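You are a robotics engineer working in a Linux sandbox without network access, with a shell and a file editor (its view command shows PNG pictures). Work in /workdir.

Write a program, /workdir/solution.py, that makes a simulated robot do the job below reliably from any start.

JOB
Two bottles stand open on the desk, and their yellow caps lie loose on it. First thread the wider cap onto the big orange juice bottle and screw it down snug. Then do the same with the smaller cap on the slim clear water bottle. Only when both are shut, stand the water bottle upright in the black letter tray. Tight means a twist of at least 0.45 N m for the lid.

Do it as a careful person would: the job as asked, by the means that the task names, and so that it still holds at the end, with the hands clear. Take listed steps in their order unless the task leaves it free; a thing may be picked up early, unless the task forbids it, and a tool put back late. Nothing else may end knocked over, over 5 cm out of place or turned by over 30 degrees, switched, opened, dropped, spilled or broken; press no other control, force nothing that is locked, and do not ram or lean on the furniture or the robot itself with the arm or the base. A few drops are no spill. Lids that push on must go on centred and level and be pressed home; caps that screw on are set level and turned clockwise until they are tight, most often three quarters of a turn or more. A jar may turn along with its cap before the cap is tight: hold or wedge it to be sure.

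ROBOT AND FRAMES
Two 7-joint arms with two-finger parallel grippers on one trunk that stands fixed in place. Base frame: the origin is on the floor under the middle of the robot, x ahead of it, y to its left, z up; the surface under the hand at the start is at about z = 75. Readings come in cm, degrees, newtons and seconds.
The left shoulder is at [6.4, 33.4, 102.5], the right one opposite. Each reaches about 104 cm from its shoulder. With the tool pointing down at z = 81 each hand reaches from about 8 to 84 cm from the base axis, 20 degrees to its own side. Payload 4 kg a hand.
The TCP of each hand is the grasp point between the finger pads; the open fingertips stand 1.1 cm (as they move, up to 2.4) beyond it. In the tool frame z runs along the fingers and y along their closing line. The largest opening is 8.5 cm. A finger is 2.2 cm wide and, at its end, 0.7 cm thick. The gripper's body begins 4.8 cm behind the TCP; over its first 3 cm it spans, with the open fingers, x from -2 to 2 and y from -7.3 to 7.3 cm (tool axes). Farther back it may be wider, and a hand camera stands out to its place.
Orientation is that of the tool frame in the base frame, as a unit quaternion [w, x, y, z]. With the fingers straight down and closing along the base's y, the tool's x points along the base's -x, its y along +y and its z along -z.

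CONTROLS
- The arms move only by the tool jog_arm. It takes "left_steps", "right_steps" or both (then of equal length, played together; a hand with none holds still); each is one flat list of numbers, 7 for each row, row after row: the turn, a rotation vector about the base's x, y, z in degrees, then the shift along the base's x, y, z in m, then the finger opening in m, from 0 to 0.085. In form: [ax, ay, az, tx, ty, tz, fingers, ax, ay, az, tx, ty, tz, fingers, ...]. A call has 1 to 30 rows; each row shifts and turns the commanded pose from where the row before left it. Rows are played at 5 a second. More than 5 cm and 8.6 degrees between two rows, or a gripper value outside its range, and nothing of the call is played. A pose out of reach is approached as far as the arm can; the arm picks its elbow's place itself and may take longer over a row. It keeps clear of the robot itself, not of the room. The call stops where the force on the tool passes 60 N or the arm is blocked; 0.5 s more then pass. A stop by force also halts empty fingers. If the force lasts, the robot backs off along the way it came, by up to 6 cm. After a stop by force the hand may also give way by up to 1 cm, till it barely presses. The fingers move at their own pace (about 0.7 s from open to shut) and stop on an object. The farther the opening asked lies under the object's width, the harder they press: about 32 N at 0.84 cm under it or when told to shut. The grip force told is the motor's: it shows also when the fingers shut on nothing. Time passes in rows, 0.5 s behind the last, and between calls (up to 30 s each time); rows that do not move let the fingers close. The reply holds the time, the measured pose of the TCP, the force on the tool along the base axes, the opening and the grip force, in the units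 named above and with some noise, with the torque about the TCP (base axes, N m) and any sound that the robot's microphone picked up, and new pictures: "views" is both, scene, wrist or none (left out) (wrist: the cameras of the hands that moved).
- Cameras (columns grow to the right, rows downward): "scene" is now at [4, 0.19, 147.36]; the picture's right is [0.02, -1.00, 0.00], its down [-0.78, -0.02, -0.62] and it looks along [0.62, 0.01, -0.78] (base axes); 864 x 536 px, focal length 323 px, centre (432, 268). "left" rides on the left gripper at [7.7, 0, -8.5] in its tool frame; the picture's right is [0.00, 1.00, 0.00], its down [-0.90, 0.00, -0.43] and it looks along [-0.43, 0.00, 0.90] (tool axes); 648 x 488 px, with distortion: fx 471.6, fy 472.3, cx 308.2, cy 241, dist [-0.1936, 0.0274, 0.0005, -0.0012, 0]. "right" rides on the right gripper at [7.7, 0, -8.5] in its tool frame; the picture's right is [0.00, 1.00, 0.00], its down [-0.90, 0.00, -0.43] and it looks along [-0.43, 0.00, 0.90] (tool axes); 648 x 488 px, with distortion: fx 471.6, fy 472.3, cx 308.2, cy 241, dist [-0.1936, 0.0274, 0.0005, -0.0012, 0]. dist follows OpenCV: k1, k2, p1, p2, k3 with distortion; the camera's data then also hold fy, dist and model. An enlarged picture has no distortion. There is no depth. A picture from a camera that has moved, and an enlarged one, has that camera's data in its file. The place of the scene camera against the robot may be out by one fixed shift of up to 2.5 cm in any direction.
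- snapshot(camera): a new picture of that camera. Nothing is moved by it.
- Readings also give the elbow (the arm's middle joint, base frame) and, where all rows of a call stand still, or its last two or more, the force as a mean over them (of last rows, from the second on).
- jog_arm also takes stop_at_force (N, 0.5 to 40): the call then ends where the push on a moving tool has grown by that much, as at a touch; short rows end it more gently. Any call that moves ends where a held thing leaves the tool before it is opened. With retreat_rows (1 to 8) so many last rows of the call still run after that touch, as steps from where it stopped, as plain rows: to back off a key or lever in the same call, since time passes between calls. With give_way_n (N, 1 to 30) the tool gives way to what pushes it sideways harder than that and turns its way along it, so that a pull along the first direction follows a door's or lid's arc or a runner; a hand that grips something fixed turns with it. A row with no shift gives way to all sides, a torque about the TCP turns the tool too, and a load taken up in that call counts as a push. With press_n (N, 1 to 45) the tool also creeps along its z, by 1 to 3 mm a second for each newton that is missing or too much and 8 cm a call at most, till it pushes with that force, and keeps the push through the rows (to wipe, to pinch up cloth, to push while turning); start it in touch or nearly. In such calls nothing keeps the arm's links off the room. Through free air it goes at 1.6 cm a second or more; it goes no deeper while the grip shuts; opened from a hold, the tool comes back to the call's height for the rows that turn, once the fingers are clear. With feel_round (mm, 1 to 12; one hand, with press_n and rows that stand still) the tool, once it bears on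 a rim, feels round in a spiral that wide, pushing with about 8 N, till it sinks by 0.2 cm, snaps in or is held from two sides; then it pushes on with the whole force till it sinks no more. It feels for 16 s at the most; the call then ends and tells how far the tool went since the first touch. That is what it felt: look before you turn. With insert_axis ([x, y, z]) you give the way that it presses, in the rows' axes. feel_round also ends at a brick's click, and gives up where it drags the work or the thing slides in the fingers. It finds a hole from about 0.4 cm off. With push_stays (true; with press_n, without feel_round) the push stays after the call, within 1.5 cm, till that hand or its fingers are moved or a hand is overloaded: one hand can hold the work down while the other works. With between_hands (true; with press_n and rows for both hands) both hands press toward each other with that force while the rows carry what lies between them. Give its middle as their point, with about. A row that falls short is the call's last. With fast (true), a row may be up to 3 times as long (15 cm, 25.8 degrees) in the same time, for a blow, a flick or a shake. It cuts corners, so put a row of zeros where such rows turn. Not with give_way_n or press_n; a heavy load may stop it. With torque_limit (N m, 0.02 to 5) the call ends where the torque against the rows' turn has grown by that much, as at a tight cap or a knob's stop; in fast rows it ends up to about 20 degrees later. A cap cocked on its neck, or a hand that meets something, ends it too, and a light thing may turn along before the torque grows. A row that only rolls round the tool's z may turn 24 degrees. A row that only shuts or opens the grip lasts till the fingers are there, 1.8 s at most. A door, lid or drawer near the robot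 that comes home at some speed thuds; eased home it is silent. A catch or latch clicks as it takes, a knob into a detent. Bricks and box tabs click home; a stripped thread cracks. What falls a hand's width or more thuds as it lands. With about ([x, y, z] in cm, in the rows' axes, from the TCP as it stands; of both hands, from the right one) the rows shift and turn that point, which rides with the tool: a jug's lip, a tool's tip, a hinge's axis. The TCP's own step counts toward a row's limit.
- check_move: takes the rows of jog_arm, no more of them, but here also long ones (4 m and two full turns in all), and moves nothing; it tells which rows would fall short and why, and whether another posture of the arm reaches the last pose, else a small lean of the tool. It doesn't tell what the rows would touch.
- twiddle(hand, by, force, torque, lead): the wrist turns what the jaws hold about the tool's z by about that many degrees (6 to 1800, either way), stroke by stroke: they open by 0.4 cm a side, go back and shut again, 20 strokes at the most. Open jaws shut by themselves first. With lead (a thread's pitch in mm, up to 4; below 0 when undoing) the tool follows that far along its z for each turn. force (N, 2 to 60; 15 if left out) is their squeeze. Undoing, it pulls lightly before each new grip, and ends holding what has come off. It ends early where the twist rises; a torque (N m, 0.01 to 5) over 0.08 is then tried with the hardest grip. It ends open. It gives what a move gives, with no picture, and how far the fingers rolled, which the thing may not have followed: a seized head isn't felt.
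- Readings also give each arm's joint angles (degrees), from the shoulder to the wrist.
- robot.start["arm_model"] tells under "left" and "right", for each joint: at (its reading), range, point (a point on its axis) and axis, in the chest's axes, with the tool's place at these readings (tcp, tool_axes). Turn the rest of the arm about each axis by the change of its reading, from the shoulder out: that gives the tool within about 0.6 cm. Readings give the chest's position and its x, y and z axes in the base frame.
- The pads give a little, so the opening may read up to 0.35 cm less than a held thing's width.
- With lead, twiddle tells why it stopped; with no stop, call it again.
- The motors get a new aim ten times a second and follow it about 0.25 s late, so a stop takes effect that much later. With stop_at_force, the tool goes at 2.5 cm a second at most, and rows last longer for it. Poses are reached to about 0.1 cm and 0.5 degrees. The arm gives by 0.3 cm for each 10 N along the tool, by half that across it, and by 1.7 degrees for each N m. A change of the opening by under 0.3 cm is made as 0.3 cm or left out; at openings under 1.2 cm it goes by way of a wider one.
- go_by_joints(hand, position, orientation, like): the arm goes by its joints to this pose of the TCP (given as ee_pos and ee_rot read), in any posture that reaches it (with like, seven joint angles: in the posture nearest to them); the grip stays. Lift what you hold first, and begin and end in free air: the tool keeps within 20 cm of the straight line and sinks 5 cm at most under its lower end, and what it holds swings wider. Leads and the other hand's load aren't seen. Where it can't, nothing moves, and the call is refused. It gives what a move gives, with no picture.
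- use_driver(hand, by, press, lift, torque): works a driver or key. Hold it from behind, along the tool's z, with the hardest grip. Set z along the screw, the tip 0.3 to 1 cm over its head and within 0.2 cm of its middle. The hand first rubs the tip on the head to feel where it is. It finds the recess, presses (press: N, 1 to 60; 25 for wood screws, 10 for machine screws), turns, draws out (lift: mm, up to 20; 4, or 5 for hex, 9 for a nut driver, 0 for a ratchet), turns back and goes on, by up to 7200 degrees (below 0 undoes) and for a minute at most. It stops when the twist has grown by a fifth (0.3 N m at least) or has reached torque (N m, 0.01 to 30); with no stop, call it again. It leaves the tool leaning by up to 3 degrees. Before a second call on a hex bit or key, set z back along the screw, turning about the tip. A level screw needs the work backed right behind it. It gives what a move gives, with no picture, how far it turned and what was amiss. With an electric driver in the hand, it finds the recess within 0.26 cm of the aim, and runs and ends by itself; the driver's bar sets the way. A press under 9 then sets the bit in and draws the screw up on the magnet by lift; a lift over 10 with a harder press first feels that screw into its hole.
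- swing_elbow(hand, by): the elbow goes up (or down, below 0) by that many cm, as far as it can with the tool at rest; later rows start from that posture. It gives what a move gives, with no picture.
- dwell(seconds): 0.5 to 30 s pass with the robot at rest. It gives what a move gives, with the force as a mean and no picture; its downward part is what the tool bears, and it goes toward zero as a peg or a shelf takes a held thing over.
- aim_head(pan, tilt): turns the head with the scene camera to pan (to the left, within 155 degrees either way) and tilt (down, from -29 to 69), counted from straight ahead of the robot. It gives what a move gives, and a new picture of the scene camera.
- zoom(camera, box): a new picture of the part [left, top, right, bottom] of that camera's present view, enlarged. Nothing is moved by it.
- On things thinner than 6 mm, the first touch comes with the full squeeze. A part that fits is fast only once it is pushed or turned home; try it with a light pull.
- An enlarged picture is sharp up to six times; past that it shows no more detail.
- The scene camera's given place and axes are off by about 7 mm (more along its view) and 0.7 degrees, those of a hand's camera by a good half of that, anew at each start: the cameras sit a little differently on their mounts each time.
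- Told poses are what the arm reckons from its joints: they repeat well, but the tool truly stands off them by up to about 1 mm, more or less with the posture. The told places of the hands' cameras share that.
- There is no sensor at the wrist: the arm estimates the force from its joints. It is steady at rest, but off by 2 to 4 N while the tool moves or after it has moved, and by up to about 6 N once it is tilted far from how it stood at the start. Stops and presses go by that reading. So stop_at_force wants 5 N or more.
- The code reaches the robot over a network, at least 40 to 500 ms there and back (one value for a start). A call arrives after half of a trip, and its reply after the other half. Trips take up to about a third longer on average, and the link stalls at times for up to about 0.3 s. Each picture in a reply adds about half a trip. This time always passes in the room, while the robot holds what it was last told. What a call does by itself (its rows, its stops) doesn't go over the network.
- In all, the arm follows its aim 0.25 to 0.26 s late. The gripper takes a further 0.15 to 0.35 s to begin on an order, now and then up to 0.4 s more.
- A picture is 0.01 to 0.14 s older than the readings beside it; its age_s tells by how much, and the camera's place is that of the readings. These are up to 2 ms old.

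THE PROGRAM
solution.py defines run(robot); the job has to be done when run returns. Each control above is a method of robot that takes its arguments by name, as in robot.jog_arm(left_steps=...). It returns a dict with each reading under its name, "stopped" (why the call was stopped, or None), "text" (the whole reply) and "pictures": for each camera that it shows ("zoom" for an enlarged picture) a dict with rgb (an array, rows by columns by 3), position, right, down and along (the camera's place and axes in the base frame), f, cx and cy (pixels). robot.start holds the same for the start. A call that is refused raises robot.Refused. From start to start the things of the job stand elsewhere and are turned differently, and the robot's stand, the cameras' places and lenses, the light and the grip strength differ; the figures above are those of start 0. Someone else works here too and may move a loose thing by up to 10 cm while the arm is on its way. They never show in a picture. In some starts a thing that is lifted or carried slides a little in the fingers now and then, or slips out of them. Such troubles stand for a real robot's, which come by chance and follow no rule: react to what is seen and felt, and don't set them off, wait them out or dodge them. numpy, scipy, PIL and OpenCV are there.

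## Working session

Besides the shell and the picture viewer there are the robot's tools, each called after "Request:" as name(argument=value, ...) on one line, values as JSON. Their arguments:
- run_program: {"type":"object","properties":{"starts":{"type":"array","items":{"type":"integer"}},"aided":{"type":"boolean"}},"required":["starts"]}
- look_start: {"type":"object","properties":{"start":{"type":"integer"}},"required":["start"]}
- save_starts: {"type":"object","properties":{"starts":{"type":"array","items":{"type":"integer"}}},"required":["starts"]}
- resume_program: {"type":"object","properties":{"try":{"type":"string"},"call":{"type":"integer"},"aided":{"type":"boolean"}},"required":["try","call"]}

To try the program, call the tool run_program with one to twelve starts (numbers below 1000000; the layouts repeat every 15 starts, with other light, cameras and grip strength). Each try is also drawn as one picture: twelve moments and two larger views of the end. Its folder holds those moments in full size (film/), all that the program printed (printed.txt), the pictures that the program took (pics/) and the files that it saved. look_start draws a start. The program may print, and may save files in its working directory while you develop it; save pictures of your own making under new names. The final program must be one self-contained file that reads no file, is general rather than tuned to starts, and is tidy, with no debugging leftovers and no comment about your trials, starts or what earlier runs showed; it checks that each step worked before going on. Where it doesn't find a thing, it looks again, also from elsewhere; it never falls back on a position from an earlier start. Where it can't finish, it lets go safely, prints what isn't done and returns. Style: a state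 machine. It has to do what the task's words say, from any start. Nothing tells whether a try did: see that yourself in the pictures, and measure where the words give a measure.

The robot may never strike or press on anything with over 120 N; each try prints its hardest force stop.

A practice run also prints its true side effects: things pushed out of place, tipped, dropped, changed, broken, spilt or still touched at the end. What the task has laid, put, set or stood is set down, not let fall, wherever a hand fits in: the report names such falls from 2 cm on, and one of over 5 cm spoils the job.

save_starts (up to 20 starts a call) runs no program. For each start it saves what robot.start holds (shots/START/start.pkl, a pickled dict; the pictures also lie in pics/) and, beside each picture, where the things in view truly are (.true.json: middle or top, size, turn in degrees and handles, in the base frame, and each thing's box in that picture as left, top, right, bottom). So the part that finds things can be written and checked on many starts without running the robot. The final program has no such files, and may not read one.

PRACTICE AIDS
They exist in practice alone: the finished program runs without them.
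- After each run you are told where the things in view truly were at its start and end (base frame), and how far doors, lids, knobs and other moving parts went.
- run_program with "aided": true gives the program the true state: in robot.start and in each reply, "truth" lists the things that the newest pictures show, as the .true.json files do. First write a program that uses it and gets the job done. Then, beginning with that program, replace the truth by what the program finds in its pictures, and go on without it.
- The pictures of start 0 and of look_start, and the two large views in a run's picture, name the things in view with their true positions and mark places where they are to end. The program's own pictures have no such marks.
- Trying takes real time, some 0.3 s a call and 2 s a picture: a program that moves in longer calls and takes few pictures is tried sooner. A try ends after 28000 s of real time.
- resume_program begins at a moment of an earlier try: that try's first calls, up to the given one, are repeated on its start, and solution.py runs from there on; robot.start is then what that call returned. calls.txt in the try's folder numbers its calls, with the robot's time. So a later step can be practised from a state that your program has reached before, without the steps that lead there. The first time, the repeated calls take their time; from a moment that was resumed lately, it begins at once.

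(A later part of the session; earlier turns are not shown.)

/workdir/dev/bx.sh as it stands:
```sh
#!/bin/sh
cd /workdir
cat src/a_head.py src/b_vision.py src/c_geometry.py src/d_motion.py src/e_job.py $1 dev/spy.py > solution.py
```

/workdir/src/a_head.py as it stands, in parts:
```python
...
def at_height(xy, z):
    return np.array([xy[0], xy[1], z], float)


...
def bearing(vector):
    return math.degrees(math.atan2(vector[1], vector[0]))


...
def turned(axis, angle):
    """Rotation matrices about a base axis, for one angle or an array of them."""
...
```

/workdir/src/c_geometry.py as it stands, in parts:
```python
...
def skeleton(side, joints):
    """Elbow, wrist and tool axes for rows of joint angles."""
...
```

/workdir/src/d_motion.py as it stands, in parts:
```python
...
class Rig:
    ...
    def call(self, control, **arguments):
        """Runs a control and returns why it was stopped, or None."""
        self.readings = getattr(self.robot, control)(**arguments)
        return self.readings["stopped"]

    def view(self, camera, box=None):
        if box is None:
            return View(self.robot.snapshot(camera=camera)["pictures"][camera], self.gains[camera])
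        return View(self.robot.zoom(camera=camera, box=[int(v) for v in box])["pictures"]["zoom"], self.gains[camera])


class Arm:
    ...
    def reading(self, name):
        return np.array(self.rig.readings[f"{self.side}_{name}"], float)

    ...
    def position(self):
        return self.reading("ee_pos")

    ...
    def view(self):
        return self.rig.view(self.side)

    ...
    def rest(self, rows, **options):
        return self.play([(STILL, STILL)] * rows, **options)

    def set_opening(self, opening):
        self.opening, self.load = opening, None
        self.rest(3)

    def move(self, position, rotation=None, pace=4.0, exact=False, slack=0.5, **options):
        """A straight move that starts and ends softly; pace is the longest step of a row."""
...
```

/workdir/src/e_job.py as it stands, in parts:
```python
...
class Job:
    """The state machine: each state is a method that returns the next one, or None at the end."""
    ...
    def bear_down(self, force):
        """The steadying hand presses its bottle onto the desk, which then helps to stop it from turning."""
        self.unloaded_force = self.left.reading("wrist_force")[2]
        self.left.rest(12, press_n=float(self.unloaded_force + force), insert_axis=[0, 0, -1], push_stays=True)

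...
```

```bash
cd /workdir && python3 - <<'E'
import glob,re
# all water holds: z, gap, force, holder yaw?, bottle yaw
for f in sorted(glob.glob('runs/0[23]*/log.txt')):
    L=open(f).read().split('\n')
    wy=None
    for i,l in enumerate(L):
        m=re.match(r'\s+truth #\d+ water (\[.*?\]) yaw (\S+) tilt (\S+)',l)
        if m: wy=m.group(2); wp=m.group(1)
        m=re.match(r'#(\d+) jog_arm \{\} t=\S+ left n=3 p=\[(.*?)\] g=(\S+)/(\S+) .* q=(\[.*?\])',l)
        if m:
            p=[float(x) for x in m.group(2).split(',')]
            g=float(m.group(3)); F=float(m.group(4))
            if 92.3<p[2]<93.5 and g<4.25 and F>3:
                print(f.split('/')[1],m.group(1),p,g,F,'bottle',wy,wp if wy else '',m.group(5),'CRACK' if 'crack' in l else '')
E
```

```text
021_start1 152 [48.97, 6.21, 92.71] 4.01 27.9 bottle 19.0 [48.9, 6.2, 85.6] [-20, 56, -24, 102, -64, 67, -30] 
021_start1 233 [49.22, 6.03, 92.75] 3.91 27.8 bottle 11.0 [49.2, 6.0, 85.6] [-20, 56, -24, 102, -64, 67, -30] 
021_start13 133 [50.51, -3.15, 92.75] 4.0 29.0 bottle 12.0 [50.6, -3.1, 85.7] [2, 54, -7, 99, -82, 74, -28] 
021_start3 117 [57.6, -2.59, 92.69] 4.0 37.4 bottle -173.0 [57.5, -2.6, 85.6] [4, 52, -7, 110, -111, 66, -15] 
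021_start4 133 [35.49, 3.02, 92.72] 3.94 36.7 bottle -116.0 [35.5, 3.1, 85.6] [-7, 49, -8, 129, -82, 72, -3] 
021_start4 202 [35.42, 2.98, 92.67] 4.01 37.8 bottle -116.0 [35.5, 3.1, 85.6] [-7, 49, -8, 130, -82, 72, -3] 
024_start12 103 [60.3, -5.55, 92.73] 4.08 42.6 bottle -144.0 [60.5, -5.6, 85.6] [5, 57, -8, 91, 87, -67, 148] 
024_start14 118 [53.82, 3.2, 92.72] 4.03 25.6 bottle 60.0 [53.9, 3.1, 85.7] [-5, 52, -7, 106, -88, 72, -22] 
024_start19 140 [35.63, 3.08, 92.72] 3.97 34.5 bottle -116.0 [35.5, 3.1, 85.6] [-7, 49, -9, 129, -82, 72, -3] 
024_start2 126 [56.94, -2.47, 92.68] 4.05 34.5 bottle 97.0 [57.1, -2.5, 85.6] [4, 52, -8, 112, -111, 66, -14] 
024_start22 115 [59.64, -11.8, 92.77] 3.98 32.1 bottle -80.0 [59.7, -11.9, 85.7] [11, 62, -6, 75, -84, 72, -44] 
024_start24 133 [53.98, 3.05, 92.75] 4.0 31.6 bottle -116.0 [54.0, 3.0, 85.7] [-6, 52, -8, 106, -88, 71, -22] 
024_start25 115 [30.17, 7.72, 92.8] 4.0 35.8 bottle -71.0 [30.4, 7.7, 85.6] [-17, 49, -9, 138, -75, 69, 5] 
024_start28 189 [50.65, -2.93, 92.78] 4.0 41.5 bottle 9.0 [50.7, -3.1, 85.7] [-12, 66, -37, 84, -50, 64, -48] 
024_start5 121 [53.77, 2.85, 92.69] 4.02 43.0 bottle 176.0 [53.9, 3.0, 85.7] [-5, 52, -7, 106, -89, 72, -22] 
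024_start6 272 [53.97, -0.21, 92.78] 3.97 44.9 bottle 126.0 [54.0, -0.2, 85.7] [-1, 52, -8, 106, -92, 69, -22] 
024_start8 104 [45.99, 6.32, 92.7] 3.12 40.6 bottle 167.0 [45.9, 6.2, 85.6] [-22, 56, -26, 108, -65, 64, -26] CRACK
024_start8 139 [46.0, 6.34, 92.72] 3.12 42.7 bottle 167.0 [45.9, 6.2, 85.6] [-23, 56, -27, 109, -65, 63, -26] 
024_start8 174 [46.04, 6.29, 92.75] 3.16 43.0 bottle 167.0 [45.9, 6.2, 85.6] [-22, 55, -26, 109, -65, 64, -26] 
024_start8 209 [46.05, 6.3, 92.71] 3.16 42.5 bottle 167.0 [45.9, 6.2, 85.6] [-22, 56, -27, 108, -65, 64, -26] 
024_start8 244 [46.08, 6.33, 92.71] 3.21 42.5 bottle 167.0 [45.9, 6.2, 85.6] [-22, 56, -26, 108, -65, 64, -26] 
025_start8 3 [46.02, 6.26, 93.3] 3.64 3.7 bottle 167.0 [45.9, 6.2, 85.6] [-22, 55, -27, 108, -65, 64, -27] 
025_start8 4 [46.02, 6.26, 93.3] 3.64 4.4 bottle 167.0 [45.9, 6.2, 85.6] [-22, 55, -27, 108, -65, 64, -27] 
025_start8 5 [46.0, 6.26, 93.29] 3.64 16.2 bottle 167.0 [45.9, 6.2, 85.6] [-22, 55, -27, 108, -65, 64, -27] 
025_start8 6 [46.0, 6.26, 93.29] 3.64 16.4 bottle 167.0 [45.9, 6.2, 85.6] [-22, 55, -27, 108, -65, 64, -27] 
025_start8 7 [45.99, 6.26, 93.3] 3.64 24.9 bottle 167.0 [45.9, 6.2, 85.6] [-22, 55, -27, 109, -65, 64, -27] 
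025_start8 8 [45.99, 6.26, 93.3] 3.64 24.9 bottle 167.0 [45.9, 6.2, 85.6] [-22, 55, -27, 109, -65, 64, -27] 
025_start8 9 [45.98, 6.28, 93.33] 3.56 39.7 bottle 167.0 [45.9, 6.2, 85.6] [-22, 55, -27, 109, -65, 64, -27] 
025_start8 10 [45.98, 6.28, 93.33] 3.56 39.6 bottle 167.0 [45.9, 6.2, 85.6] [-22, 55, -27, 109, -65, 64, -27] 
025_start8 11 [45.98, 6.28, 93.33] 3.56 39.3 bottle 167.0 [45.9, 6.2, 85.6] [-22, 55, -27, 109, -65, 64, -27] 
025_start8 12 [45.98, 6.28, 93.33] 3.56 40.0 bottle 167.0 [45.9, 6.2, 85.6] [-22, 55, -27, 109, -65, 64, -27] 
025_start8 13 [45.98, 6.28, 93.33] 3.56 39.6 bottle 167.0 [45.9, 6.2, 85.6] [-22, 55, -27, 109, -65, 64, -27] 
025_start8 14 [45.98, 6.27, 93.33] 3.56 39.6 bottle 167.0 [45.9, 6.2, 85.6] [-22, 55, -27, 109, -65, 64, -27] 
025_start8 15 [45.98, 6.27, 93.34] 3.56 39.6 bottle 167.0 [45.9, 6.2, 85.6] [-22, 55, -27, 109, -65, 64, -27] 
025_start8 16 [45.98, 6.27, 93.34] 3.56 39.4 bottle 167.0 [45.9, 6.2, 85.6] [-22, 55, -27, 109, -65, 64, -27] 
025_start8 19 [46.07, 6.28, 92.99] 3.84 5.4 bottle 167.0 [45.9, 6.2, 85.6] [-22, 55, -26, 108, -65, 64, -26] 
025_start8 20 [46.07, 6.28, 92.99] 3.84 5.1 bottle 167.0 [45.9, 6.2, 85.6] [-22, 55, -26, 108, -65, 64, -26] 
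025_start8 21 [46.07, 6.29, 92.99] 3.84 16.3 bottle 167.0 [45.9, 6.2, 85.6] [-22, 55, -26, 108, -65, 64, -26] 
025_start8 22 [46.07, 6.28, 92.99] 3.84 16.4 bottle 167.0 [45.9, 6.2, 85.6] [-22, 55, -26, 108, -65, 64, -26] 
025_start8 23 [46.05, 6.29, 92.99] 3.84 26.3 bottle 167.0 [45.9, 6.2, 85.6] [-22, 55, -26, 108, -65, 64, -26] 
025_start8 24 [46.05, 6.29, 92.99] 3.84 25.9 bottle 167.0 [45.9, 6.2, 85.6] [-22, 55, -26, 108, -65, 64, -26] 
025_start8 25 [46.04, 6.3, 93.03] 3.77 39.3 bottle 167.0 [45.9, 6.2, 85.6] [-22, 55, -26, 108, -65, 64, -26] 
025_start8 26 [46.04, 6.3, 93.03] 3.77 39.0 bottle 167.0 [45.9, 6.2, 85.6] [-22, 55, -26, 108, -65, 64, -26] 
025_start8 27 [46.05, 6.3, 93.03] 3.77 39.2 bottle 167.0 [45.9, 6.2, 85.6] [-22, 55, -26, 108, -65, 64, -26] 
025_start8 28 [46.05, 6.3, 93.03] 3.77 38.7 bottle 167.0 [45.9, 6.2, 85.6] [-22, 55, -26, 108, -65, 64, -26] 
025_start8 29 [46.05, 6.3, 93.03] 3.77 39.5 bottle 167.0 [45.9, 6.2, 85.6] [-22, 55, -26, 108, -65, 64, -26] 
025_start8 30 [46.05, 6.3, 93.04] 3.77 39.0 bottle 167.0 [45.9, 6.2, 85.6] [-22, 55, -26, 108, -65, 64, -26] 
025_start8 31 [46.05, 6.3, 93.04] 3.77 39.1 bottle 167.0 [45.9, 6.2, 85.6] [-22, 55, -26, 108, -65, 64, -26] 
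025_start8 32 [46.05, 6.3, 93.04] 3.77 39.0 bottle 167.0 [45.9, 6.2, 85.6] [-22, 55, -26, 108, -65, 64, -26] 
025_start8 35 [46.05, 6.25, 92.66] 4.0 4.8 bottle 167.0 [45.9, 6.2, 85.6] [-22, 56, -26, 108, -65, 64, -26] 
025_start8 36 [46.06, 6.25, 92.66] 4.0 4.9 bottle 167.0 [45.9, 6.2, 85.6] [-22, 56, -26, 108, -65, 64, -26] 
025_start8 37 [46.05, 6.25, 92.66] 4.0 16.4 bottle 167.0 [45.9, 6.2, 85.6] [-22, 56, -26, 108, -65, 64, -26] 
025_start8 38 [46.05, 6.25, 92.66] 4.0 16.0 bottle 167.0 [45.9, 6.2, 85.6] [-22, 56, -26, 108, -65, 64, -26] 
025_start8 39 [46.05, 6.26, 92.66] 4.0 25.7 bottle 167.0 [45.9, 6.2, 85.6] [-22, 56, -26, 108, -65, 64, -26] 
025_start8 40 [46.05, 6.26, 92.67] 4.0 25.4 bottle 167.0 [45.9, 6.2, 85.6] [-22, 56, -26, 108, -65, 64, -26] 
025_start8 41 [46.05, 6.26, 92.67] 4.0 41.3 bottle 167.0 [45.9, 6.2, 85.6] [-22, 56, -26, 108, -65, 64, -26] 
025_start8 42 [46.05, 6.26, 92.67] 4.0 42.4 bottle 167.0 [45.9, 6.2, 85.6] [-22, 56, -26, 108, -65, 64, -26] 
025_start8 43 [46.05, 6.26, 92.67] 4.0 41.4 bottle 167.0 [45.9, 6.2, 85.6] [-22, 56, -26, 108, -65, 64, -26] 
025_start8 44 [46.05, 6.26, 92.68] 4.0 41.4 bottle 167.0 [45.9, 6.2, 85.6] [-22, 56, -26, 108, -65, 64, -26] 
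025_start8 45 [46.05, 6.26, 92.68] 4.0 41.4 bottle 167.0 [45.9, 6.2, 85.6] [-22, 56, -26, 108, -65, 64, -26] 
025_start8 46 [46.05, 6.26, 92.68] 4.0 41.4 bottle 167.0 [45.9, 6.2, 85.6] [-22, 56, -26, 108, -65, 64, -26] 
025_start8 47 [46.05, 6.26, 92.69] 4.0 41.7 bottle 167.0 [45.9, 6.2, 85.6] [-22, 56, -26, 108, -65, 64, -26] 
025_start8 48 [46.05, 6.26, 92.69] 4.0 41.2 bottle 167.0 [45.9, 6.2, 85.6] [-22, 56, -26, 108, -65, 64, -26] 
026_start8 1 [46.02, 6.27, 92.68] 4.05 4.6 bottle 167.0 [45.9, 6.2, 85.6] [-22, 56, -26, 108, -65, 64, -26] 
026_start8 2 [45.99, 6.29, 92.71] 3.96 15.9 bottle 167.0 [45.9, 6.2, 85.6] [-22, 56, -26, 108, -65, 64, -26] 
026_start8 3 [45.99, 6.3, 92.71] 3.79 21.4 bottle 167.0 [45.9, 6.2, 85.6] [-22, 56, -26, 108, -65, 64, -26] 
026_start8 4 [45.98, 6.32, 92.76] 3.77 36.3 bottle 167.0 [45.9, 6.2, 85.6] [-22, 56, -26, 109, -65, 64, -26] 
026_start8 5 [45.98, 6.28, 92.8] 3.96 42.9 bottle 167.0 [45.9, 6.2, 85.6] [-22, 56, -26, 109, -65, 64, -26] 
026_start8 8 [45.98, 6.31, 92.73] 3.96 28.6 bottle 167.0 [45.9, 6.2, 85.6] [-22, 55, -26, 109, -65, 64, -26] 
026_start8 11 [46.01, 6.32, 92.67] 3.56 23.0 bottle 167.0 [45.9, 6.2, 85.6] [-22, 56, -26, 108, -65, 64, -26] 
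026_start8 15 [46.02, 6.3, 92.76] 3.79 42.6 bottle 167.0 [45.9, 6.2, 85.6] [-22, 55, -26, 108, -65, 64, -26] 
026_start8 18 [46.01, 6.3, 92.74] 3.79 43.6 bottle 167.0 [45.9, 6.2, 85.6] [-22, 55, -26, 108, -65, 64, -26] 
026_start8 20 [45.99, 6.28, 92.67] 3.84 42.4 bottle 167.0 [45.9, 6.2, 85.6] [-22, 55, -26, 109, -65, 63, -26] 
027_start8 3 [46.02, 6.26, 93.19] 3.72 24.9 bottle 167.0 [45.9, 6.2, 85.6] [-22, 55, -27, 108, -65, 64, -26] 
027_start8 6 [45.98, 6.27, 92.99] 3.84 25.2 bottle 167.0 [45.9, 6.2, 85.6] [-22, 55, -27, 108, -65, 64, -26] 
027_start8 10 [45.97, 6.29, 92.79] 3.96 28.3 bottle 167.0 [45.9, 6.2, 85.6] [-22, 56, -26, 108, -65, 64, -26] 
027_start8 13 [46.02, 6.28, 92.78] 3.96 22.6 bottle 167.0 [45.9, 6.2, 85.6] [-22, 56, -26, 108, -65, 64, -27] 
027_start8 16 [46.05, 6.33, 92.63] 3.84 12.4 bottle 167.0 [45.9, 6.2, 85.6] [-22, 56, -26, 108, -65, 64, -26] 
027_start8 19 [46.06, 6.26, 92.41] 3.96 13.0 bottle 167.0 [45.9, 6.2, 85.6] [-22, 56, -26, 108, -65, 64, -26] 
027_start8 27 [46.02, 5.8, 93.23] 3.56 18.9 bottle 167.0 [45.9, 6.2, 85.6] [-22, 55, -27, 109, -66, 64, -27] 
027_start8 31 [45.93, 5.76, 93.02] 3.72 21.3 bottle 167.0 [45.9, 6.2, 85.6] [-22, 56, -27, 108, -65, 64, -26] 
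027_start8 34 [45.99, 5.74, 92.8] 3.84 22.5 bottle 167.0 [45.9, 6.2, 85.6] [-22, 56, -27, 109, -66, 63, -26] 
027_start8 37 [45.97, 5.77, 92.71] 3.92 21.0 bottle 167.0 [45.9, 6.2, 85.6] [-22, 56, -27, 108, -65, 63, -26] 
027_start8 40 [45.97, 5.78, 92.62] 3.92 16.4 bottle 167.0 [45.9, 6.2, 85.6] [-22, 56, -27, 108, -65, 63, -26] 
027_start8 43 [45.98, 5.81, 92.43] 3.88 10.5 bottle 167.0 [45.9, 6.2, 85.6] [-22, 56, -26, 108, -65, 63, -26] 
027_start8 49 [46.06, 6.71, 93.23] 3.72 25.9 bottle 167.0 [45.9, 6.2, 85.6] [-23, 55, -26, 108, -64, 65, -27] 
027_start8 52 [46.08, 6.8, 93.03] 3.88 28.7 bottle 167.0 [45.9, 6.2, 85.6] [-23, 55, -26, 108, -64, 65, -27] 
027_start8 55 [46.07, 6.74, 92.81] 4.0 26.0 bottle 167.0 [45.9, 6.2, 85.6] [-23, 56, -26, 108, -64, 65, -26] 
027_start8 58 [46.07, 6.74, 92.75] 3.88 21.3 bottle 167.0 [45.9, 6.2, 85.6] [-23, 56, -26, 108, -64, 64, -26] 
027_start8 62 [46.06, 6.83, 92.53] 3.88 18.2 bottle 167.0 [45.9, 6.2, 85.6] [-23, 56, -26, 108, -64, 64, -26] 
027_start8 66 [46.11, 6.72, 92.39] 3.96 16.3 bottle 167.0 [45.9, 6.2, 85.6] [-23, 56, -26, 108, -65, 64, -25] 
027_start8 72 [45.98, 6.24, 93.16] 3.68 25.3 bottle 167.0 [45.9, 6.2, 85.6] [-26, 54, -29, 118, -78, 57, -15] 
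027_start8 75 [46.06, 6.28, 93.04] 3.79 25.2 bottle 167.0 [45.9, 6.2, 85.6] [-26, 54, -29, 118, -78, 57, -16] 
027_start8 78 [45.99, 6.27, 92.85] 3.92 25.5 bottle 167.0 [45.9, 6.2, 85.6] [-26, 54, -29, 119, -78, 57, -14] 
027_start8 81 [46.03, 6.28, 92.64] 4.05 26.3 bottle 167.0 [45.9, 6.2, 85.6] [-26, 55, -29, 118, -78, 57, -14] 
027_start8 84 [46.04, 6.31, 92.55] 4.12 24.3 bottle 167.0 [45.9, 6.2, 85.6] [-26, 55, -30, 118, -77, 56, -16] 
027_start8 88 [46.01, 6.29, 92.35] 4.24 27.3 bottle 167.0 [45.9, 6.2, 85.6] [-26, 56, -30, 118, -77, 56, -15] 
028_start21 143 [54.29, 2.46, 93.09] 3.8 39.6 bottle 127.0 [54.3, 2.4, 85.6] [-4, 52, -7, 106, -89, 71, -22] 
028_start23 99 [45.77, 6.32, 92.99] 3.84 27.8 bottle 167.0 [45.9, 6.2, 85.6] [-23, 55, -27, 109, -65, 63, -26] 
028_start26 122 [47.57, -2.62, 93.0] 3.84 42.8 bottle -16.0 [47.6, -2.7, 85.6] [2, 52, -7, 106, -84, 74, -22] 
028_start29 115 [53.71, 2.78, 93.01] 3.84 26.8 bottle 60.0 [53.7, 2.8, 85.7] [-5, 52, -8, 107, -88, 71, -22] 
028_start30 98 [48.09, 10.49, 93.0] 3.81 24.1 bottle 63.0 [48.2, 10.4, 85.6] [-25, 55, -23, 104, -61, 70, -30] 
028_start31 101 [48.98, 6.02, 93.0] 3.79 35.6 bottle 19.0 [48.9, 6.2, 85.6] [-21, 56, -26, 103, -64, 65, -30] 
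028_start33 127 [57.07, -3.02, 92.95] 3.88 34.4 bottle -173.0 [57.0, -3.1, 85.7] [5, 51, -7, 111, -112, 66, -15] 
028_start33 189 [57.14, -3.07, 92.98] 3.51 25.3 bottle -173.0 [57.1, -3.3, 85.7] [2, 54, -8, 98, -93, 68, -28] 
028_start33 251 [57.25, -3.14, 93.04] 3.51 21.1 bottle -173.0 [57.3, -3.3, 85.7] [2, 54, -8, 98, -92, 68, -28] 
028_start33 321 [57.5, -3.23, 92.9] 3.51 24.2 bottle -173.0 [57.5, -3.3, 85.7] [2, 54, -7, 98, -93, 68, -28] 
028_start33 389 [57.58, -3.18, 92.99] 3.48 20.1 bottle -173.0 [57.5, -3.3, 85.7] [2, 55, -8, 98, -93, 68, -28] 
028_start34 303 [35.4, 3.28, 92.97] 3.83 29.3 bottle -116.0 [35.5, 3.1, 85.6] [-7, 48, -9, 129, -81, 72, -4] 
028_start37 128 [59.68, -12.3, 92.93] 3.88 32.9 bottle -80.0 [59.5, -12.2, 85.6] [2, 74, -33, 55, -50, 71, -62] 
028_start39 147 [54.09, 2.77, 92.99] 3.81 33.8 bottle -116.0 [54.0, 2.8, 85.7] [-5, 52, -7, 106, -89, 72, -22] 
028_start43 132 [53.92, -3.29, 92.99] 3.77 29.7 bottle 12.0 [54.0, -3.1, 85.7] [2, 53, -8, 106, -96, 68, -22] 
029_start14 183 [53.78, 3.08, 92.99] 3.85 25.8 bottle 59.0 [53.9, 3.1, 85.6] [-5, 52, -7, 107, -89, 72, -22] 
031_start33 94 [57.27, -3.07, 92.99] 3.48 22.5 bottle -173.0 [57.2, -3.2, 85.6] [3, 54, -6, 99, -93, 69, -27] 
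032_start46 100 [48.93, 6.07, 92.94] 3.89 38.3 bottle 19.0 [48.9, 6.2, 85.6] [-21, 56, -26, 103, -64, 66, -30] 
032_start47 118 [57.23, -3.05, 93.05] 3.17 20.2 bottle 97.0 [57.3, -3.2, 85.7] [2, 54, -8, 99, -93, 68, -27] CRACK
032_start47 154 [57.28, -3.04, 93.02] 3.17 22.1 bottle 97.0 [57.3, -3.2, 85.7] [2, 54, -7, 99, -93, 68, -27] 
032_start47 189 [57.17, -3.08, 92.95] 3.19 23.2 bottle 97.0 [57.3, -3.2, 85.7] [2, 54, -8, 99, -93, 68, -27] 
032_start47 224 [57.18, -3.0, 92.98] 3.19 22.4 bottle 97.0 [57.3, -3.2, 85.7] [2, 54, -7, 99, -94, 68, -27] 
032_start47 259 [57.15, -3.05, 92.94] 3.19 23.2 bottle 97.0 [57.3, -3.2, 85.7] [2, 54, -7, 99, -93, 69, -28] 
032_start48 159 [56.96, -2.83, 93.01] 3.79 25.7 bottle -172.0 [56.9, -3.0, 85.7] [4, 51, -7, 111, -111, 66, -15] 
032_start49 134 [35.6, 3.09, 93.03] 3.8 28.0 bottle -116.0 [35.5, 3.1, 85.6] [-7, 48, -9, 129, -82, 72, -4] 
032_start50 129 [54.27, 3.27, 92.97] 3.83 26.9 bottle 172.0 [54.2, 3.1, 85.7] [-5, 52, -7, 105, -87, 72, -23] 
032_start51 138 [53.81, 2.82, 93.04] 3.71 28.8 bottle 127.0 [53.8, 3.0, 85.7] [-5, 52, -7, 106, -88, 72, -23] 
032_start55 126 [30.44, 7.51, 93.0] 3.78 31.3 bottle -71.0 [30.4, 7.7, 85.6] [-26, 53, -28, 126, -57, 61, -15] 
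032_start56 121 [47.52, -2.76, 92.97] 3.8 30.4 bottle -16.0 [47.6, -2.7, 85.6] [3, 52, -7, 106, -84, 74, -23] 
032_start57 109 [60.38, -5.45, 92.91] 3.91 30.4 bottle -144.0 [60.5, -5.6, 85.6] [4, 57, -8, 91, 88, -67, 147] 
032_start63 121 [56.78, -2.88, 92.95] 3.83 38.0 bottle -173.0 [56.7, -2.8, 85.6] [4, 51, -8, 112, -112, 65, -14] 
032_start64 146 [35.68, 3.02, 92.94] 3.83 38.7 bottle -116.0 [35.5, 3.1, 85.6] [-6, 48, -8, 129, -82, 73, -4] 
032_start70 129 [30.33, 7.59, 93.1] 3.67 32.4 bottle -71.0 [30.4, 7.7, 85.6] [-26, 53, -28, 127, -58, 61, -15] 
```

```bash
cd /workdir && cat > dev/x_crush.py <<'E'



def run(robot):
    job = Job(robot)
    holder = job.left
    job.right.opening = 5.35
    home, rot = holder.position, holder.rotation
    for z in (93.5, 93.25, 93.0, 92.7):
        out = []
        for turn in (-24, -18, -12, -8, -4, 0, 4, 8, 12):
            holder.set_opening(5.6)
            r = turned('z', turn) @ rot
            holder.move(at_height(home[:2], z), r, exact=True)
            w = 4.0 + (92.7 - z) * 0.62
            holder.set_opening(w - 1.0)
            out.append(f"{turn}:{w - holder.gap:.2f}/{holder.reading('grasp_force'):.0f}{'C' if 'crack' in job.rig.readings['text'] else ''}")
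        holder.set_opening(5.6)
        holder.move(at_height(home[:2], z), rot, exact=True)
        job.right.view()
        print(z, *out)
E
dev/bx.sh dev/x_crush.py; python3 - <<'E'
import sys,glob,re
import numpy as np
src=''.join(open(f'/workdir/src/{n}.py').read() for n in('a_head','b_vision','c_geometry'))
exec(src)
for f in sorted(glob.glob('/workdir/runs/0[23]*/log.txt')):
    if any(k in f for k in ('025_','026_','027_')): continue
    L=open(f).read().split('\n')
    wy=None
    for i,l in enumerate(L):
        m=re.match(r'\s+truth #\d+ water (\[.*?\]) yaw (\S+) tilt (\S+)',l)
        if m: wy=m.group(2); wp=m.group(1)
        m=re.match(r'#(\d+) jog_arm \{\} t=\S+ left n=3 p=\[(.*?)\] g=(\S+)/(\S+) .* q=(\[.*?\])',l)
        if m:
            p=[float(x) for x in m.group(2).split(',')]
            g=float(m.group(3)); F=float(m.group(4))
            if 92.3<p[2]<93.5 and g<4.25 and F>3:
                R=skeleton('left',np.array(eval(m.group(5)),float))[2][0]
                y=bearing(R[:,2])
                print(f.split('/')[3],p[2],g,F,'under %.2f'%(4.0+(92.7-p[2])*0.62-g),'rel %.0f'%((float(wy)-y)%180))
E
```

```text
021_start1 92.71 4.01 27.9 under -0.02 rel 115
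021_start1 92.75 3.91 27.8 under 0.06 rel 107
021_start13 92.75 4.0 29.0 under -0.03 rel 108
021_start3 92.69 4.0 37.4 under 0.01 rel 79
021_start4 92.72 3.94 36.7 under 0.05 rel 159
021_start4 92.67 4.01 37.8 under 0.01 rel 160
024_start12 92.73 4.08 42.6 under -0.10 rel 121
024_start14 92.72 4.03 25.6 under -0.04 rel 144
024_start19 92.72 3.97 34.5 under 0.02 rel 160
024_start2 92.68 4.05 34.5 under -0.04 rel 170
024_start22 92.77 3.98 32.1 under -0.02 rel 16
024_start24 92.75 4.0 31.6 under -0.03 rel 147
024_start25 92.8 4.0 35.8 under -0.06 rel 25
024_start28 92.78 4.0 41.5 under -0.05 rel 117
024_start5 92.69 4.02 43.0 under -0.01 rel 79
024_start6 92.78 3.97 44.9 under -0.02 rel 30
024_start8 92.7 3.12 40.6 under 0.88 rel 83
024_start8 92.72 3.12 42.7 under 0.87 rel 83
024_start8 92.75 3.16 43.0 under 0.81 rel 83
024_start8 92.71 3.16 42.5 under 0.83 rel 84
024_start8 92.71 3.21 42.5 under 0.78 rel 83
028_start21 93.09 3.8 39.6 under -0.04 rel 31
028_start23 92.99 3.84 27.8 under -0.02 rel 83
028_start26 93.0 3.84 42.8 under -0.03 rel 80
028_start29 93.01 3.84 26.8 under -0.03 rel 145
028_start30 93.0 3.81 24.1 under 0.00 rel 159
028_start31 93.0 3.79 35.6 under 0.02 rel 115
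028_start33 92.95 3.88 34.4 under -0.03 rel 79
028_start33 92.98 3.51 25.3 under 0.32 rel 91
028_start33 93.04 3.51 21.1 under 0.28 rel 92
028_start33 92.9 3.51 24.2 under 0.37 rel 90
028_start33 92.99 3.48 20.1 under 0.34 rel 91
028_start34 92.97 3.83 29.3 under 0.00 rel 161
028_start37 92.93 3.88 32.9 under -0.02 rel 28
028_start39 92.99 3.81 33.8 under 0.01 rel 147
028_start43 92.99 3.77 29.7 under 0.05 rel 95
029_start14 92.99 3.85 25.8 under -0.03 rel 143
031_start33 92.99 3.48 22.5 under 0.34 rel 91
032_start46 92.94 3.89 38.3 under -0.04 rel 115
032_start47 93.05 3.17 20.2 under 0.61 rel 1
032_start47 93.02 3.17 22.1 under 0.63 rel 0
032_start47 92.95 3.19 23.2 under 0.66 rel 1
032_start47 92.98 3.19 22.4 under 0.64 rel 180
032_start47 92.94 3.19 23.2 under 0.66 rel 1
032_start48 93.01 3.79 25.7 under 0.02 rel 80
032_start49 93.03 3.8 28.0 under -0.00 rel 160
032_start50 92.97 3.83 26.9 under 0.00 rel 77
032_start51 93.04 3.71 28.8 under 0.08 rel 31
032_start55 93.0 3.78 31.3 under 0.03 rel 37
032_start56 92.97 3.8 30.4 under 0.03 rel 81
032_start57 92.91 3.91 30.4 under -0.04 rel 120
032_start63 92.95 3.83 38.0 under 0.02 rel 79
032_start64 92.94 3.83 38.7 under 0.02 rel 160
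032_start70 93.1 3.67 32.4 under 0.08 rel 37
```

Request:
resume_program(try="032_start47", call=117, aided=true)

```text
start 47: the program ran to its end; ended at 462 s after 134 calls; force stops 0; side effects: water broken; picture: runs/033_start47/film.png
truly, at the start (base frame, cm): orange juice bottle middle [46.5, -17.1, 85.4], turned -67.0 degrees; water bottle middle [67.1, -0.6, 85.6], turned 97.0 degrees; letter tray top [59.9, 24.0, 75.4], turned -115.0 degrees; lid middle [42.0, -29.0, 75.7], turned 90.0 degrees; lid middle [40.0, -5.0, 75.6], turned 90.0 degrees
truly, at the end (base frame, cm): orange juice bottle middle [46.3, -17.2, 85.4], turned -69.0 degrees; water bottle middle [57.1, -3.1, 85.6], turned 96.0 degrees; letter tray top [59.9, 24.0, 75.4], turned -115.0 degrees; lid middle [46.3, -17.2, 95.4], turned -42.0 degrees; lid middle [40.0, -5.0, 75.6], turned 90.0 degrees; letter tray middle [59.9, 24.0, 78.2], turned -115.0 degrees
93.5 -24:0.09/36 -18:0.02/37 -12:0.02/38 -8:0.09/36 -4:0.13/41 0:0.13/35 4:-0.02/40 8:0.02/43 12:-0.02/39
93.25 -24:-0.06/42 -18:0.14/36 -12:-0.01/41 -8:0.03/41 -4:0.03/37 0:0.10/35 4:0.10/35 8:0.62/24C 12:0.67/21
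93.0 -24:0.25/42 -18:0.25/42 -12:0.49/26 -8:0.38/42 -4:0.40/33 0:0.38/34 4:0.64/20 8:0.64/22 12:0.38/37
92.7 -24:0.24/42 -18:0.52/25 -12:0.39/37 -8:0.68/18 -4:0.68/18 0:0.68/19 4:0.63/19 8:0.68/18 12:0.33/42
```

```bash
cd /workdir && cat > dev/x_crush.py <<'E'



def run(robot):
    job = Job(robot)
    holder = job.left
    job.right.opening = 5.35
    home, rot = holder.position, holder.rotation
    for z in (93.6, 93.5, 93.4, 93.3, 93.2, 93.1):
        out = []
        for turn in (-10, -6, -3, -1, 0, 1, 3, 6, 8, 10, 13):
            holder.set_opening(5.6)
            r = turned('z', turn) @ rot
            holder.move(at_height(home[:2], z), r, exact=True)
            w = 4.0 + (92.7 - z) * 0.62
            holder.set_opening(w + 0.6)
            holder.set_opening(w - 1.0)
            out.append(f"{turn}:{holder.position[2]:.2f}:{w - holder.gap:.2f}/{holder.reading('grasp_force'):.0f}{'C' if 'crack' in job.rig.readings['text'] else ''}")
        holder.set_opening(5.6)
        holder.move(at_height(home[:2], z), rot, exact=True)
        job.right.view()
        print(z, *out)
E
dev/bx.sh dev/x_crush.py; grep truth runs/033_start47/log.txt | head -20
```

```text
      truth #0 orang [46.3, -17.2, 85.4] yaw -69.0 tilt 0
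      truth #0 water [57.4, -3.1, 85.6] yaw 97.0 tilt 0
      truth #0 lette [59.9, 24.0, 75.4] yaw -115.0 tilt None
      truth #0 lid4.1 [46.3, -17.2, 95.4] yaw -42.0 tilt 0
      truth #0 lid3.2 [40.0, -5.0, 75.6] yaw 90.0 tilt 0
      truth #8 water [57.2, -3.1, 85.7] yaw 96.0 tilt 0
      truth #17 water [57.2, -3.0, 85.6] yaw 101.0 tilt 0
      truth #56 water [57.1, -3.0, 85.6] yaw 105.0 tilt 0
      truth #78 water [57.1, -3.1, 85.7] yaw 101.0 tilt 0
      truth #106 water [57.1, -3.1, 85.7] yaw 96.0 tilt 0
```

Request:
resume_program(try="032_start47", call=117, aided=true)

```text
start 47: the program ran to its end; ended at 694 s after 298 calls; force stops 0; side effects: none; picture: runs/034_start47/film.png
truly, at the start (base frame, cm): orange juice bottle middle [46.5, -17.1, 85.4], turned -67.0 degrees; water bottle middle [67.1, -0.6, 85.6], turned 97.0 degrees; letter tray top [59.9, 24.0, 75.4], turned -115.0 degrees; lid middle [42.0, -29.0, 75.7], turned 90.0 degrees; lid middle [40.0, -5.0, 75.6], turned 90.0 degrees
truly, at the end (base frame, cm): orange juice bottle middle [46.3, -17.2, 85.4], turned -69.0 degrees; water bottle middle [57.2, -3.0, 85.6], turned 119.0 degrees; letter tray top [59.9, 24.0, 75.4], turned -115.0 degrees; lid middle [46.3, -17.2, 95.4], turned -42.0 degrees; lid middle [40.0, -5.0, 75.6], turned 90.0 degrees; letter tray middle [59.9, 24.0, 78.2], turned -115.0 degrees
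93.6 -10:93.68:0.03/40 -6:93.75:0.12/35 -3:93.83:0.16/40 -1:93.76:0.16/35 0:93.60:0.03/38 1:93.73:0.12/36 3:93.66:0.07/35 6:93.77:0.16/36 8:93.71:0.12/35 10:93.72:0.12/34 13:93.81:0.16/41
93.5 -10:93.55:0.02/40 -6:93.54:0.02/39 -3:93.63:0.09/35 -1:93.63:0.09/34 0:93.51:0.02/37 1:93.53:0.07/38 3:93.45:-0.02/41 6:93.56:0.07/39 8:93.51:0.02/39 10:93.61:0.07/36 13:93.69:0.13/36
93.4 -10:93.43:0.01/38 -6:93.44:0.01/38 -3:93.49:0.05/36 -1:93.40:0.01/40 0:93.41:0.01/38 1:93.41:0.01/39 3:93.39:0.01/40 6:93.41:0.01/38 8:93.39:0.01/38 10:93.37:0.01/39 13:93.58:0.16/41
93.3 -10:93.35:-0.00/39 -6:93.35:-0.00/39 -3:93.52:0.15/42 -1:93.43:0.11/36 0:93.39:0.07/36 1:93.38:0.07/39 3:93.28:-0.00/42 6:93.27:-0.00/42 8:93.26:-0.00/39 10:93.37:0.07/36 13:93.53:0.20/34
93.2 -10:93.20:-0.03/41 -6:93.27:0.02/41 -3:93.24:-0.03/40 -1:93.43:0.17/35 0:93.17:-0.03/43 1:93.17:-0.03/43 3:93.25:0.02/41 6:93.18:-0.03/40 8:93.21:0.02/42 10:93.19:0.02/39 13:93.47:0.17/35
93.1 -10:93.17:-0.01/41 -6:93.11:-0.06/40 -3:93.29:0.08/37 -1:93.24:0.08/38 0:93.14:0.03/41 1:93.12:-0.01/40 3:93.05:-0.06/41 6:93.17:0.03/40 8:93.08:-0.01/40 10:93.22:0.08/39 13:93.36:0.19/42
```

```bash
cd /workdir && grep truth runs/034_start47/log.txt | head -40; grep -n "^#" runs/033_start47/log.txt | sed -n 48,75p | cut -c1-170
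```

```text
      truth #0 orang [46.3, -17.2, 85.4] yaw -69.0 tilt 0
      truth #0 water [57.4, -3.1, 85.6] yaw 97.0 tilt 0
      truth #0 lette [59.9, 24.0, 75.4] yaw -115.0 tilt None
      truth #0 lid4.1 [46.3, -17.2, 95.4] yaw -42.0 tilt 0
      truth #0 lid3.2 [40.0, -5.0, 75.6] yaw 90.0 tilt 0
      truth #14 water [57.2, -3.0, 85.6] yaw 103.0 tilt 0
      truth #26 water [57.2, -2.9, 85.6] yaw 107.0 tilt 0
      truth #35 water [57.2, -3.0, 85.6] yaw 112.0 tilt 0
      truth #43 water [57.1, -2.9, 85.6] yaw 116.0 tilt 0
56:#48 jog_arm {} t=325.9 left n=3 p=[57.2, -3.09, 93.29] g=3.63/41.1 F=[1.5, -1.3, -0.2] Tz=-0.14 q=[1, 57, -9, 90, -82, 72, -35] (r [57.62, -2.72, 103.5] 5.39 Fz=0.7 Tz
57:#49 jog_arm {} t=327.5 left n=3 p=[57.2, -3.09, 93.29] g=5.61/0.0 F=[1.2, -1.4, -0.6] Tz=-0.17 q=[1, 57, -9, 90, -82, 72, -35] (r [57.62, -2.72, 103.5] 5.39 Fz=0.8 Tz=
58:#50 jog_arm {} t=328.7 left n=3 p=[57.27, -3.14, 93.2] g=5.61/0.0 F=[1.9, -1.5, 0.8] Tz=-0.3 q=[1, 56, -10, 94, -86, 69, -31] (r [57.62, -2.73, 103.5] 5.39 Fz=0.2 Tz=0
59:#51 jog_arm {} t=329.9 left n=3 p=[57.23, -3.11, 93.28] g=5.61/0.0 F=[0.8, -0.2, 1.3] Tz=-0.13 q=[0, 56, -10, 94, -87, 69, -31] (r [57.62, -2.72, 103.5] 5.39 Fz=0.3 Tz
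60:#52 jog_arm {} t=331.7 left n=3 p=[57.22, -3.11, 93.31] g=3.63/37.2 F=[0.5, -0.3, 2.3] Tz=-0.28 q=[0, 56, -10, 94, -87, 69, -31] (r [57.61, -2.72, 103.5] 5.39 Fz=0.3 T
61:#53 jog_arm {} t=333.5 left n=3 p=[57.22, -3.11, 93.31] g=5.68/0.1 F=[1.1, -0.1, 1.1] Tz=-0.25 q=[0, 56, -10, 94, -87, 69, -31] (r [57.62, -2.72, 103.5] 5.39 Fz=0.3 Tz
62:#54 jog_arm {} t=334.7 left n=3 p=[57.21, -3.06, 93.21] g=5.68/0.2 F=[3.0, -1.2, 0.0] Tz=-0.37 q=[0, 54, -11, 99, -92, 66, -27] (r [57.62, -2.72, 103.49] 5.39 Fz=0.7 T
63:#55 jog_arm {} t=336.5 left n=3 p=[57.2, -3.09, 93.41] g=3.56/35.1 F=[2.4, -1.1, 2.3] Tz=-0.45 q=[0, 54, -11, 99, -92, 66, -28] (r [57.61, -2.72, 103.5] 5.39 Fz=0.6 Tz
64:#56 jog_arm {} t=338.3 left n=3 p=[57.25, -3.09, 93.22] g=5.61/0.0 F=[2.4, -0.6, 0.2] Tz=-0.33 q=[0, 54, -10, 99, -92, 66, -28] (r [57.62, -2.72, 103.5] 5.39 Fz=0.7 Tz
66:#57 jog_arm {} t=339.5 left n=3 p=[57.26, -3.09, 93.23] g=5.61/0.0 F=[2.8, -0.9, 0.4] Tz=-0.36 q=[0, 53, -11, 103, -98, 64, -22] (r [57.62, -2.72, 103.49] 5.39 Fz=0.5 
67:#58 jog_arm {} t=341.3 left n=3 p=[57.25, -3.13, 93.44] g=3.56/34.7 F=[2.5, -1.2, 2.9] Tz=-0.37 q=[0, 53, -12, 103, -98, 64, -22] (r [57.61, -2.72, 103.5] 5.39 Fz=0.5 
68:#59 jog_arm {} t=343.1 left n=3 p=[57.25, -3.03, 93.25] g=5.61/0.0 F=[3.4, -0.4, 1.1] Tz=-0.38 q=[0, 53, -11, 103, -98, 64, -22] (r [57.62, -2.72, 103.5] 5.39 Fz=0.7 T
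69:#60 jog_arm {} t=344.3 left n=3 p=[57.23, -3.18, 93.25] g=5.61/0.1 F=[3.5, 0.2, 0.4] Tz=-0.44 q=[1, 52, -12, 107, -104, 62, -19] (r [57.62, -2.72, 103.49] 5.39 Fz=0.9 
70:#61 jog_arm {} t=345.4 left n=3 p=[57.17, -3.04, 93.27] g=5.61/0.1 F=[3.9, -1.2, 1.0] Tz=-0.47 q=[0, 52, -12, 107, -104, 62, -19] (r [57.62, -2.72, 103.5] 5.39 Fz=0.9 
71:#62 jog_arm {} t=348.5 left n=3 p=[57.17, -3.05, 93.22] g=3.04/24.0 F=[2.1, -1.7, 0.7] Tz=-0.18 q=[0, 52, -12, 107, -104, 62, -18] (r [57.62, -2.72, 103.5] 5.39 Fz=0.8
72:#63 jog_arm {} t=351.1 left n=3 p=[57.17, -3.05, 93.32] g=5.61/0.0 F=[3.1, -1.5, 1.4] Tz=-0.32 q=[0, 52, -12, 107, -104, 62, -19] (r [57.62, -2.72, 103.5] 5.39 Fz=1.0 
73:#64 jog_arm {} t=352.3 left n=3 p=[57.24, -3.11, 93.16] g=5.61/0.1 F=[1.9, -0.6, 0.7] Tz=-0.22 q=[1, 52, -13, 111, -111, 62, -14] (r [57.62, -2.72, 103.49] 5.39 Fz=1.0
74:#65 jog_arm {} t=353.5 left n=3 p=[57.24, -3.02, 93.29] g=5.61/0.1 F=[3.5, -0.4, 0.2] Tz=-0.54 q=[1, 51, -13, 111, -110, 62, -13] (r [57.62, -2.72, 103.5] 5.39 Fz=1.0 
75:#66 jog_arm {} t=355.8 left n=3 p=[57.22, -3.01, 93.28] g=2.99/21.3 F=[3.0, 0.1, 0.1] Tz=-0.51 q=[1, 51, -13, 111, -110, 62, -13] (r [57.62, -2.72, 103.5] 5.39 Fz=1.0 
76:#67 jog_arm {} t=357.6 left n=3 p=[57.23, -3.05, 93.28] g=5.63/0.2 F=[3.4, -0.3, -0.6] Tz=-0.42 q=[1, 51, -13, 111, -111, 62, -13] (r [57.62, -2.72, 103.5] 5.39 Fz=0.9
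77:#68 jog_arm {} t=359.2 left n=5 p=[57.24, -3.13, 93.21] g=5.63/0.0 F=[2.6, 0.1, 1.4] Tz=-0.36 q=[0, 54, -11, 99, -92, 66, -27] (r [57.62, -2.72, 103.51] 5.39 Fz=0.9 Tz
78:#69 snapshot {'camera': 'right'}
80:#70 jog_arm {} t=360.5 left n=3 p=[57.25, -3.13, 93.24] g=5.63/0.0 F=[2.6, 0.3, 1.5] Tz=-0.35 q=[0, 54, -11, 99, -92, 66, -27] (r [57.62, -2.72, 103.5] 5.39 Fz=0.9 Tz=
81:#71 jog_arm {} t=362.5 left n=7 p=[57.22, -3.08, 93.0] g=5.63/0.0 F=[1.0, -1.8, 0.4] Tz=-0.16 q=[3, 65, -9, 68, -68, 85, -48] (r [57.62, -2.73, 103.5] 5.39 Fz=0.6 Tz=0
82:#72 jog_arm {} t=364.8 left n=3 p=[57.24, -3.08, 93.02] g=3.56/42.0 F=[1.0, -2.0, 0.4] Tz=-0.18 q=[3, 65, -9, 68, -68, 85, -48] (r [57.62, -2.72, 103.5] 5.39 Fz=0.6 Tz
83:#73 jog_arm {} t=366.4 left n=3 p=[57.24, -3.08, 93.02] g=5.61/0.1 F=[0.8, -1.7, 0.3] Tz=-0.13 q=[3, 65, -9, 68, -68, 85, -48] (r [57.62, -2.72, 103.5] 5.39 Fz=0.4 Tz=
84:#74 jog_arm {} t=367.8 left n=4 p=[57.24, -3.09, 92.98] g=5.61/0.2 F=[1.0, -1.6, -0.8] Tz=-0.2 q=[2, 62, -9, 77, -72, 79, -43] (r [57.62, -2.72, 103.49] 5.39 Fz=0.2 Tz
85:#75 jog_arm {} t=370.1 left n=3 p=[57.25, -3.08, 92.99] g=3.56/42.0 F=[1.1, -2.1, -0.5] Tz=-0.25 q=[2, 62, -9, 77, -72, 79, -43] (r [57.62, -2.72, 103.5] 5.39 Fz=0.1 T
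```

```bash
cd /workdir && python3 - <<'E'
import sys,glob,re
import numpy as np
src=''.join(open(f'/workdir/src/{n}.py').read() for n in('a_head','b_vision','c_geometry'))
exec(src)
for f in sorted(glob.glob('/workdir/runs/0[23]*/log.txt')):
    if any(k in f for k in ('025_','026_','027_','033_','034_')): continue
    L=open(f).read().split('\n')
    wy=None; on=False
    for i,l in enumerate(L):
        m=re.match(r'\s+truth #\d+ water (\[.*?\]) yaw (\S+) tilt (\S+)',l)
        if m:
            wy=float(m.group(2))
            if on: seq.append('[%.0f]'%((wy-y)%180))
        m=re.match(r'#(\d+) jog_arm \{\} t=\S+ left n=3 p=\[(.*?)\] g=(\S+)/(\S+) .* q=(\[.*?\])',l)
        if m and not on:
            p=[float(x) for x in m.group(2).split(',')]
            g=float(m.group(3)); F=float(m.group(4))
            if 92.3<p[2]<93.5 and g<4.25 and F>3:
                R=skeleton('left',np.array(eval(m.group(5)),float))[2][0]
                y=bearing(R[:,2]); on=True; seq=['[%.0f]'%((wy-y)%180),str(g)]; last=g
                continue
        if on:
            m=re.search(r'\(l \[(.*?)\] (\S+) ',l) or re.search(r' left n=\d+ p=\[(.*?)\] g=(\S+)/',l)
            if m:
                g=float(m.group(2))
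                if g>5: on=False; print(f.split('/')[3],*seq)
                elif abs(g-last)>0.06: seq.append(str(g)); last=g
E
```

```text
021_start1 [115] 4.01 [115] 3.91 [110] [106] [107]
021_start1 [107] 3.91 [102] [98] [99]
021_start13 [108] 4.0 [108] [101] [95] 3.56 3.64 3.56 [93]
021_start3 [79] 4.0 [80] [76]
021_start4 [159] 3.94
021_start4 [160] 4.01 [161] 3.94 [157] 4.01 3.94 [151] [145] 3.88 [139] [138]
024_start12 [121] 4.08 [121] 4.01 [116] 3.91 [110] [108] [102] [103]
024_start14 [144] 4.03
024_start19 [160] 3.97 [160]
024_start2 [170] 4.05 [170] [166] [161] [157] [155] [156]
024_start22 [16] 3.98 [16] [12] 3.86 [11]
024_start24 [147] 4.0 3.92 [138] [134] [134]
024_start25 [25] 4.0 [24] 3.92 [20] [16] [11] [7] [7]
024_start28 [117] 4.0 3.92 [112] [108] [104] 3.85 [98] [100]
024_start5 [79] 4.02 [79] [76] [71] 3.94 [72]
024_start6 [30] 3.97 [31] [29]
024_start8 [83] 3.12 2.84
024_start8 [83] 3.12
024_start8 [83] 3.16
024_start8 [84] 3.16
024_start8 [83] 3.21
028_start21 [31] 3.8 3.73 [27] 3.63 [21] [17] [18]
028_start23 [83] 3.84 [80] 3.75 [76] [74]
028_start26 [80] 3.84 [75] 3.75 [71] [68] 3.67
028_start29 [145] 3.84 [145] [141] 3.76 [136] [131] [132]
028_start30 [159] 3.81
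028_start31 [115] 3.79 [115] [114] 3.72 [110] [106] [107]
028_start33 [79] 3.88 [79]
028_start33 [91] 3.51 3.84 3.76 [91] 3.84 3.76 3.84 3.72 3.84 3.51
028_start33 [92] 3.51 3.8 3.59 [92] 3.48
028_start33 [90] 3.51 3.84 3.72 3.59 3.51
028_start33 [91] 3.48 [91]
028_start34 [161] 3.83 [160]
028_start37 [28] 3.88 [27] 3.8 [21] [16] 3.72 [17]
028_start39 [147] 3.81 3.75 [142] 3.69 [138] [133] 3.63 [128] 3.69 [123] 3.63 [125]
028_start43 [95] 3.77 [97] [92] 3.64 3.72 3.56 3.72 3.64 [91]
029_start14 [143] 3.85 [141] [136] [134]
031_start33 [91] 3.48 3.8 3.44 [91] 3.55 3.48 [87] 3.65 3.76 [83] [79] 3.69 [78]
032_start46 [115] 3.89 3.83 [110] 3.77 [106] [105]
032_start47 [1] 3.17
032_start47 [0] 3.17
032_start47 [1] 3.19
032_start47 [180] 3.19
032_start47 [1] 3.19
032_start48 [80] 3.79 [75] [70] 3.72 [71]
032_start49 [160] 3.8 [160]
032_start50 [77] 3.83 [77] [72] [70]
032_start51 [31] 3.71 [26] 3.64 [21] [17] [11] [7] [3] [5]
032_start55 [37] 3.78 [34] [29] 3.71 [23] [18] [19]
032_start56 [81] 3.8 [77] [72] [68] [67]
032_start57 [120] 3.91 [118] [112] 3.84 [108] [102] [97] [96]
032_start63 [79] 3.83 [79] [74] [76]
032_start64 [160] 3.83 3.65 [160]
032_start70 [37] 3.67 [41] [37] [32] [26] [27]
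```

```bash
cd /workdir && cat > dev/x_crush.py <<'E'



def run(robot):
    job = Job(robot)
    holder = job.left
    job.right.opening = 5.35
    home, rot = holder.position, holder.rotation
    note = lambda: f"z {holder.position[2]:.2f} gap {holder.gap:.2f} F {holder.reading('grasp_force'):.0f} {'CRACK' if 'crack' in job.rig.readings['text'] else ''}"
    for z, cmd in ((93.5, 2.6), (93.35, 2.9), (93.2, 3.1), (92.95, 3.4), (92.95, 3.3), (92.95, 3.2), (92.95, 3.1), (92.95, 3.0), (93.35, 2.6), (92.95, 2.9), (92.95, 2.8)):
        holder.set_opening(5.6)
        holder.move(at_height(home[:2], z), rot, exact=True)
        holder.set_opening(4.4)
        holder.set_opening(cmd)
        a = note()
        job.bear_down(20.0)
        b = note()
        job.rig.call('dwell', seconds=3)
        c = note()
        holder.rest(12, press_n=max(1.0, float(job.unloaded_force)), insert_axis=[0, 0, -1])
        yaw = [t['yaw'] for t in job.rig.readings['truth'] if t['name'].startswith('water')]
        print(z, cmd, '|', a, '|', b, '|', c, '|', note(), yaw)
E
dev/bx.sh dev/x_crush.py
```

```text
(no output)
```

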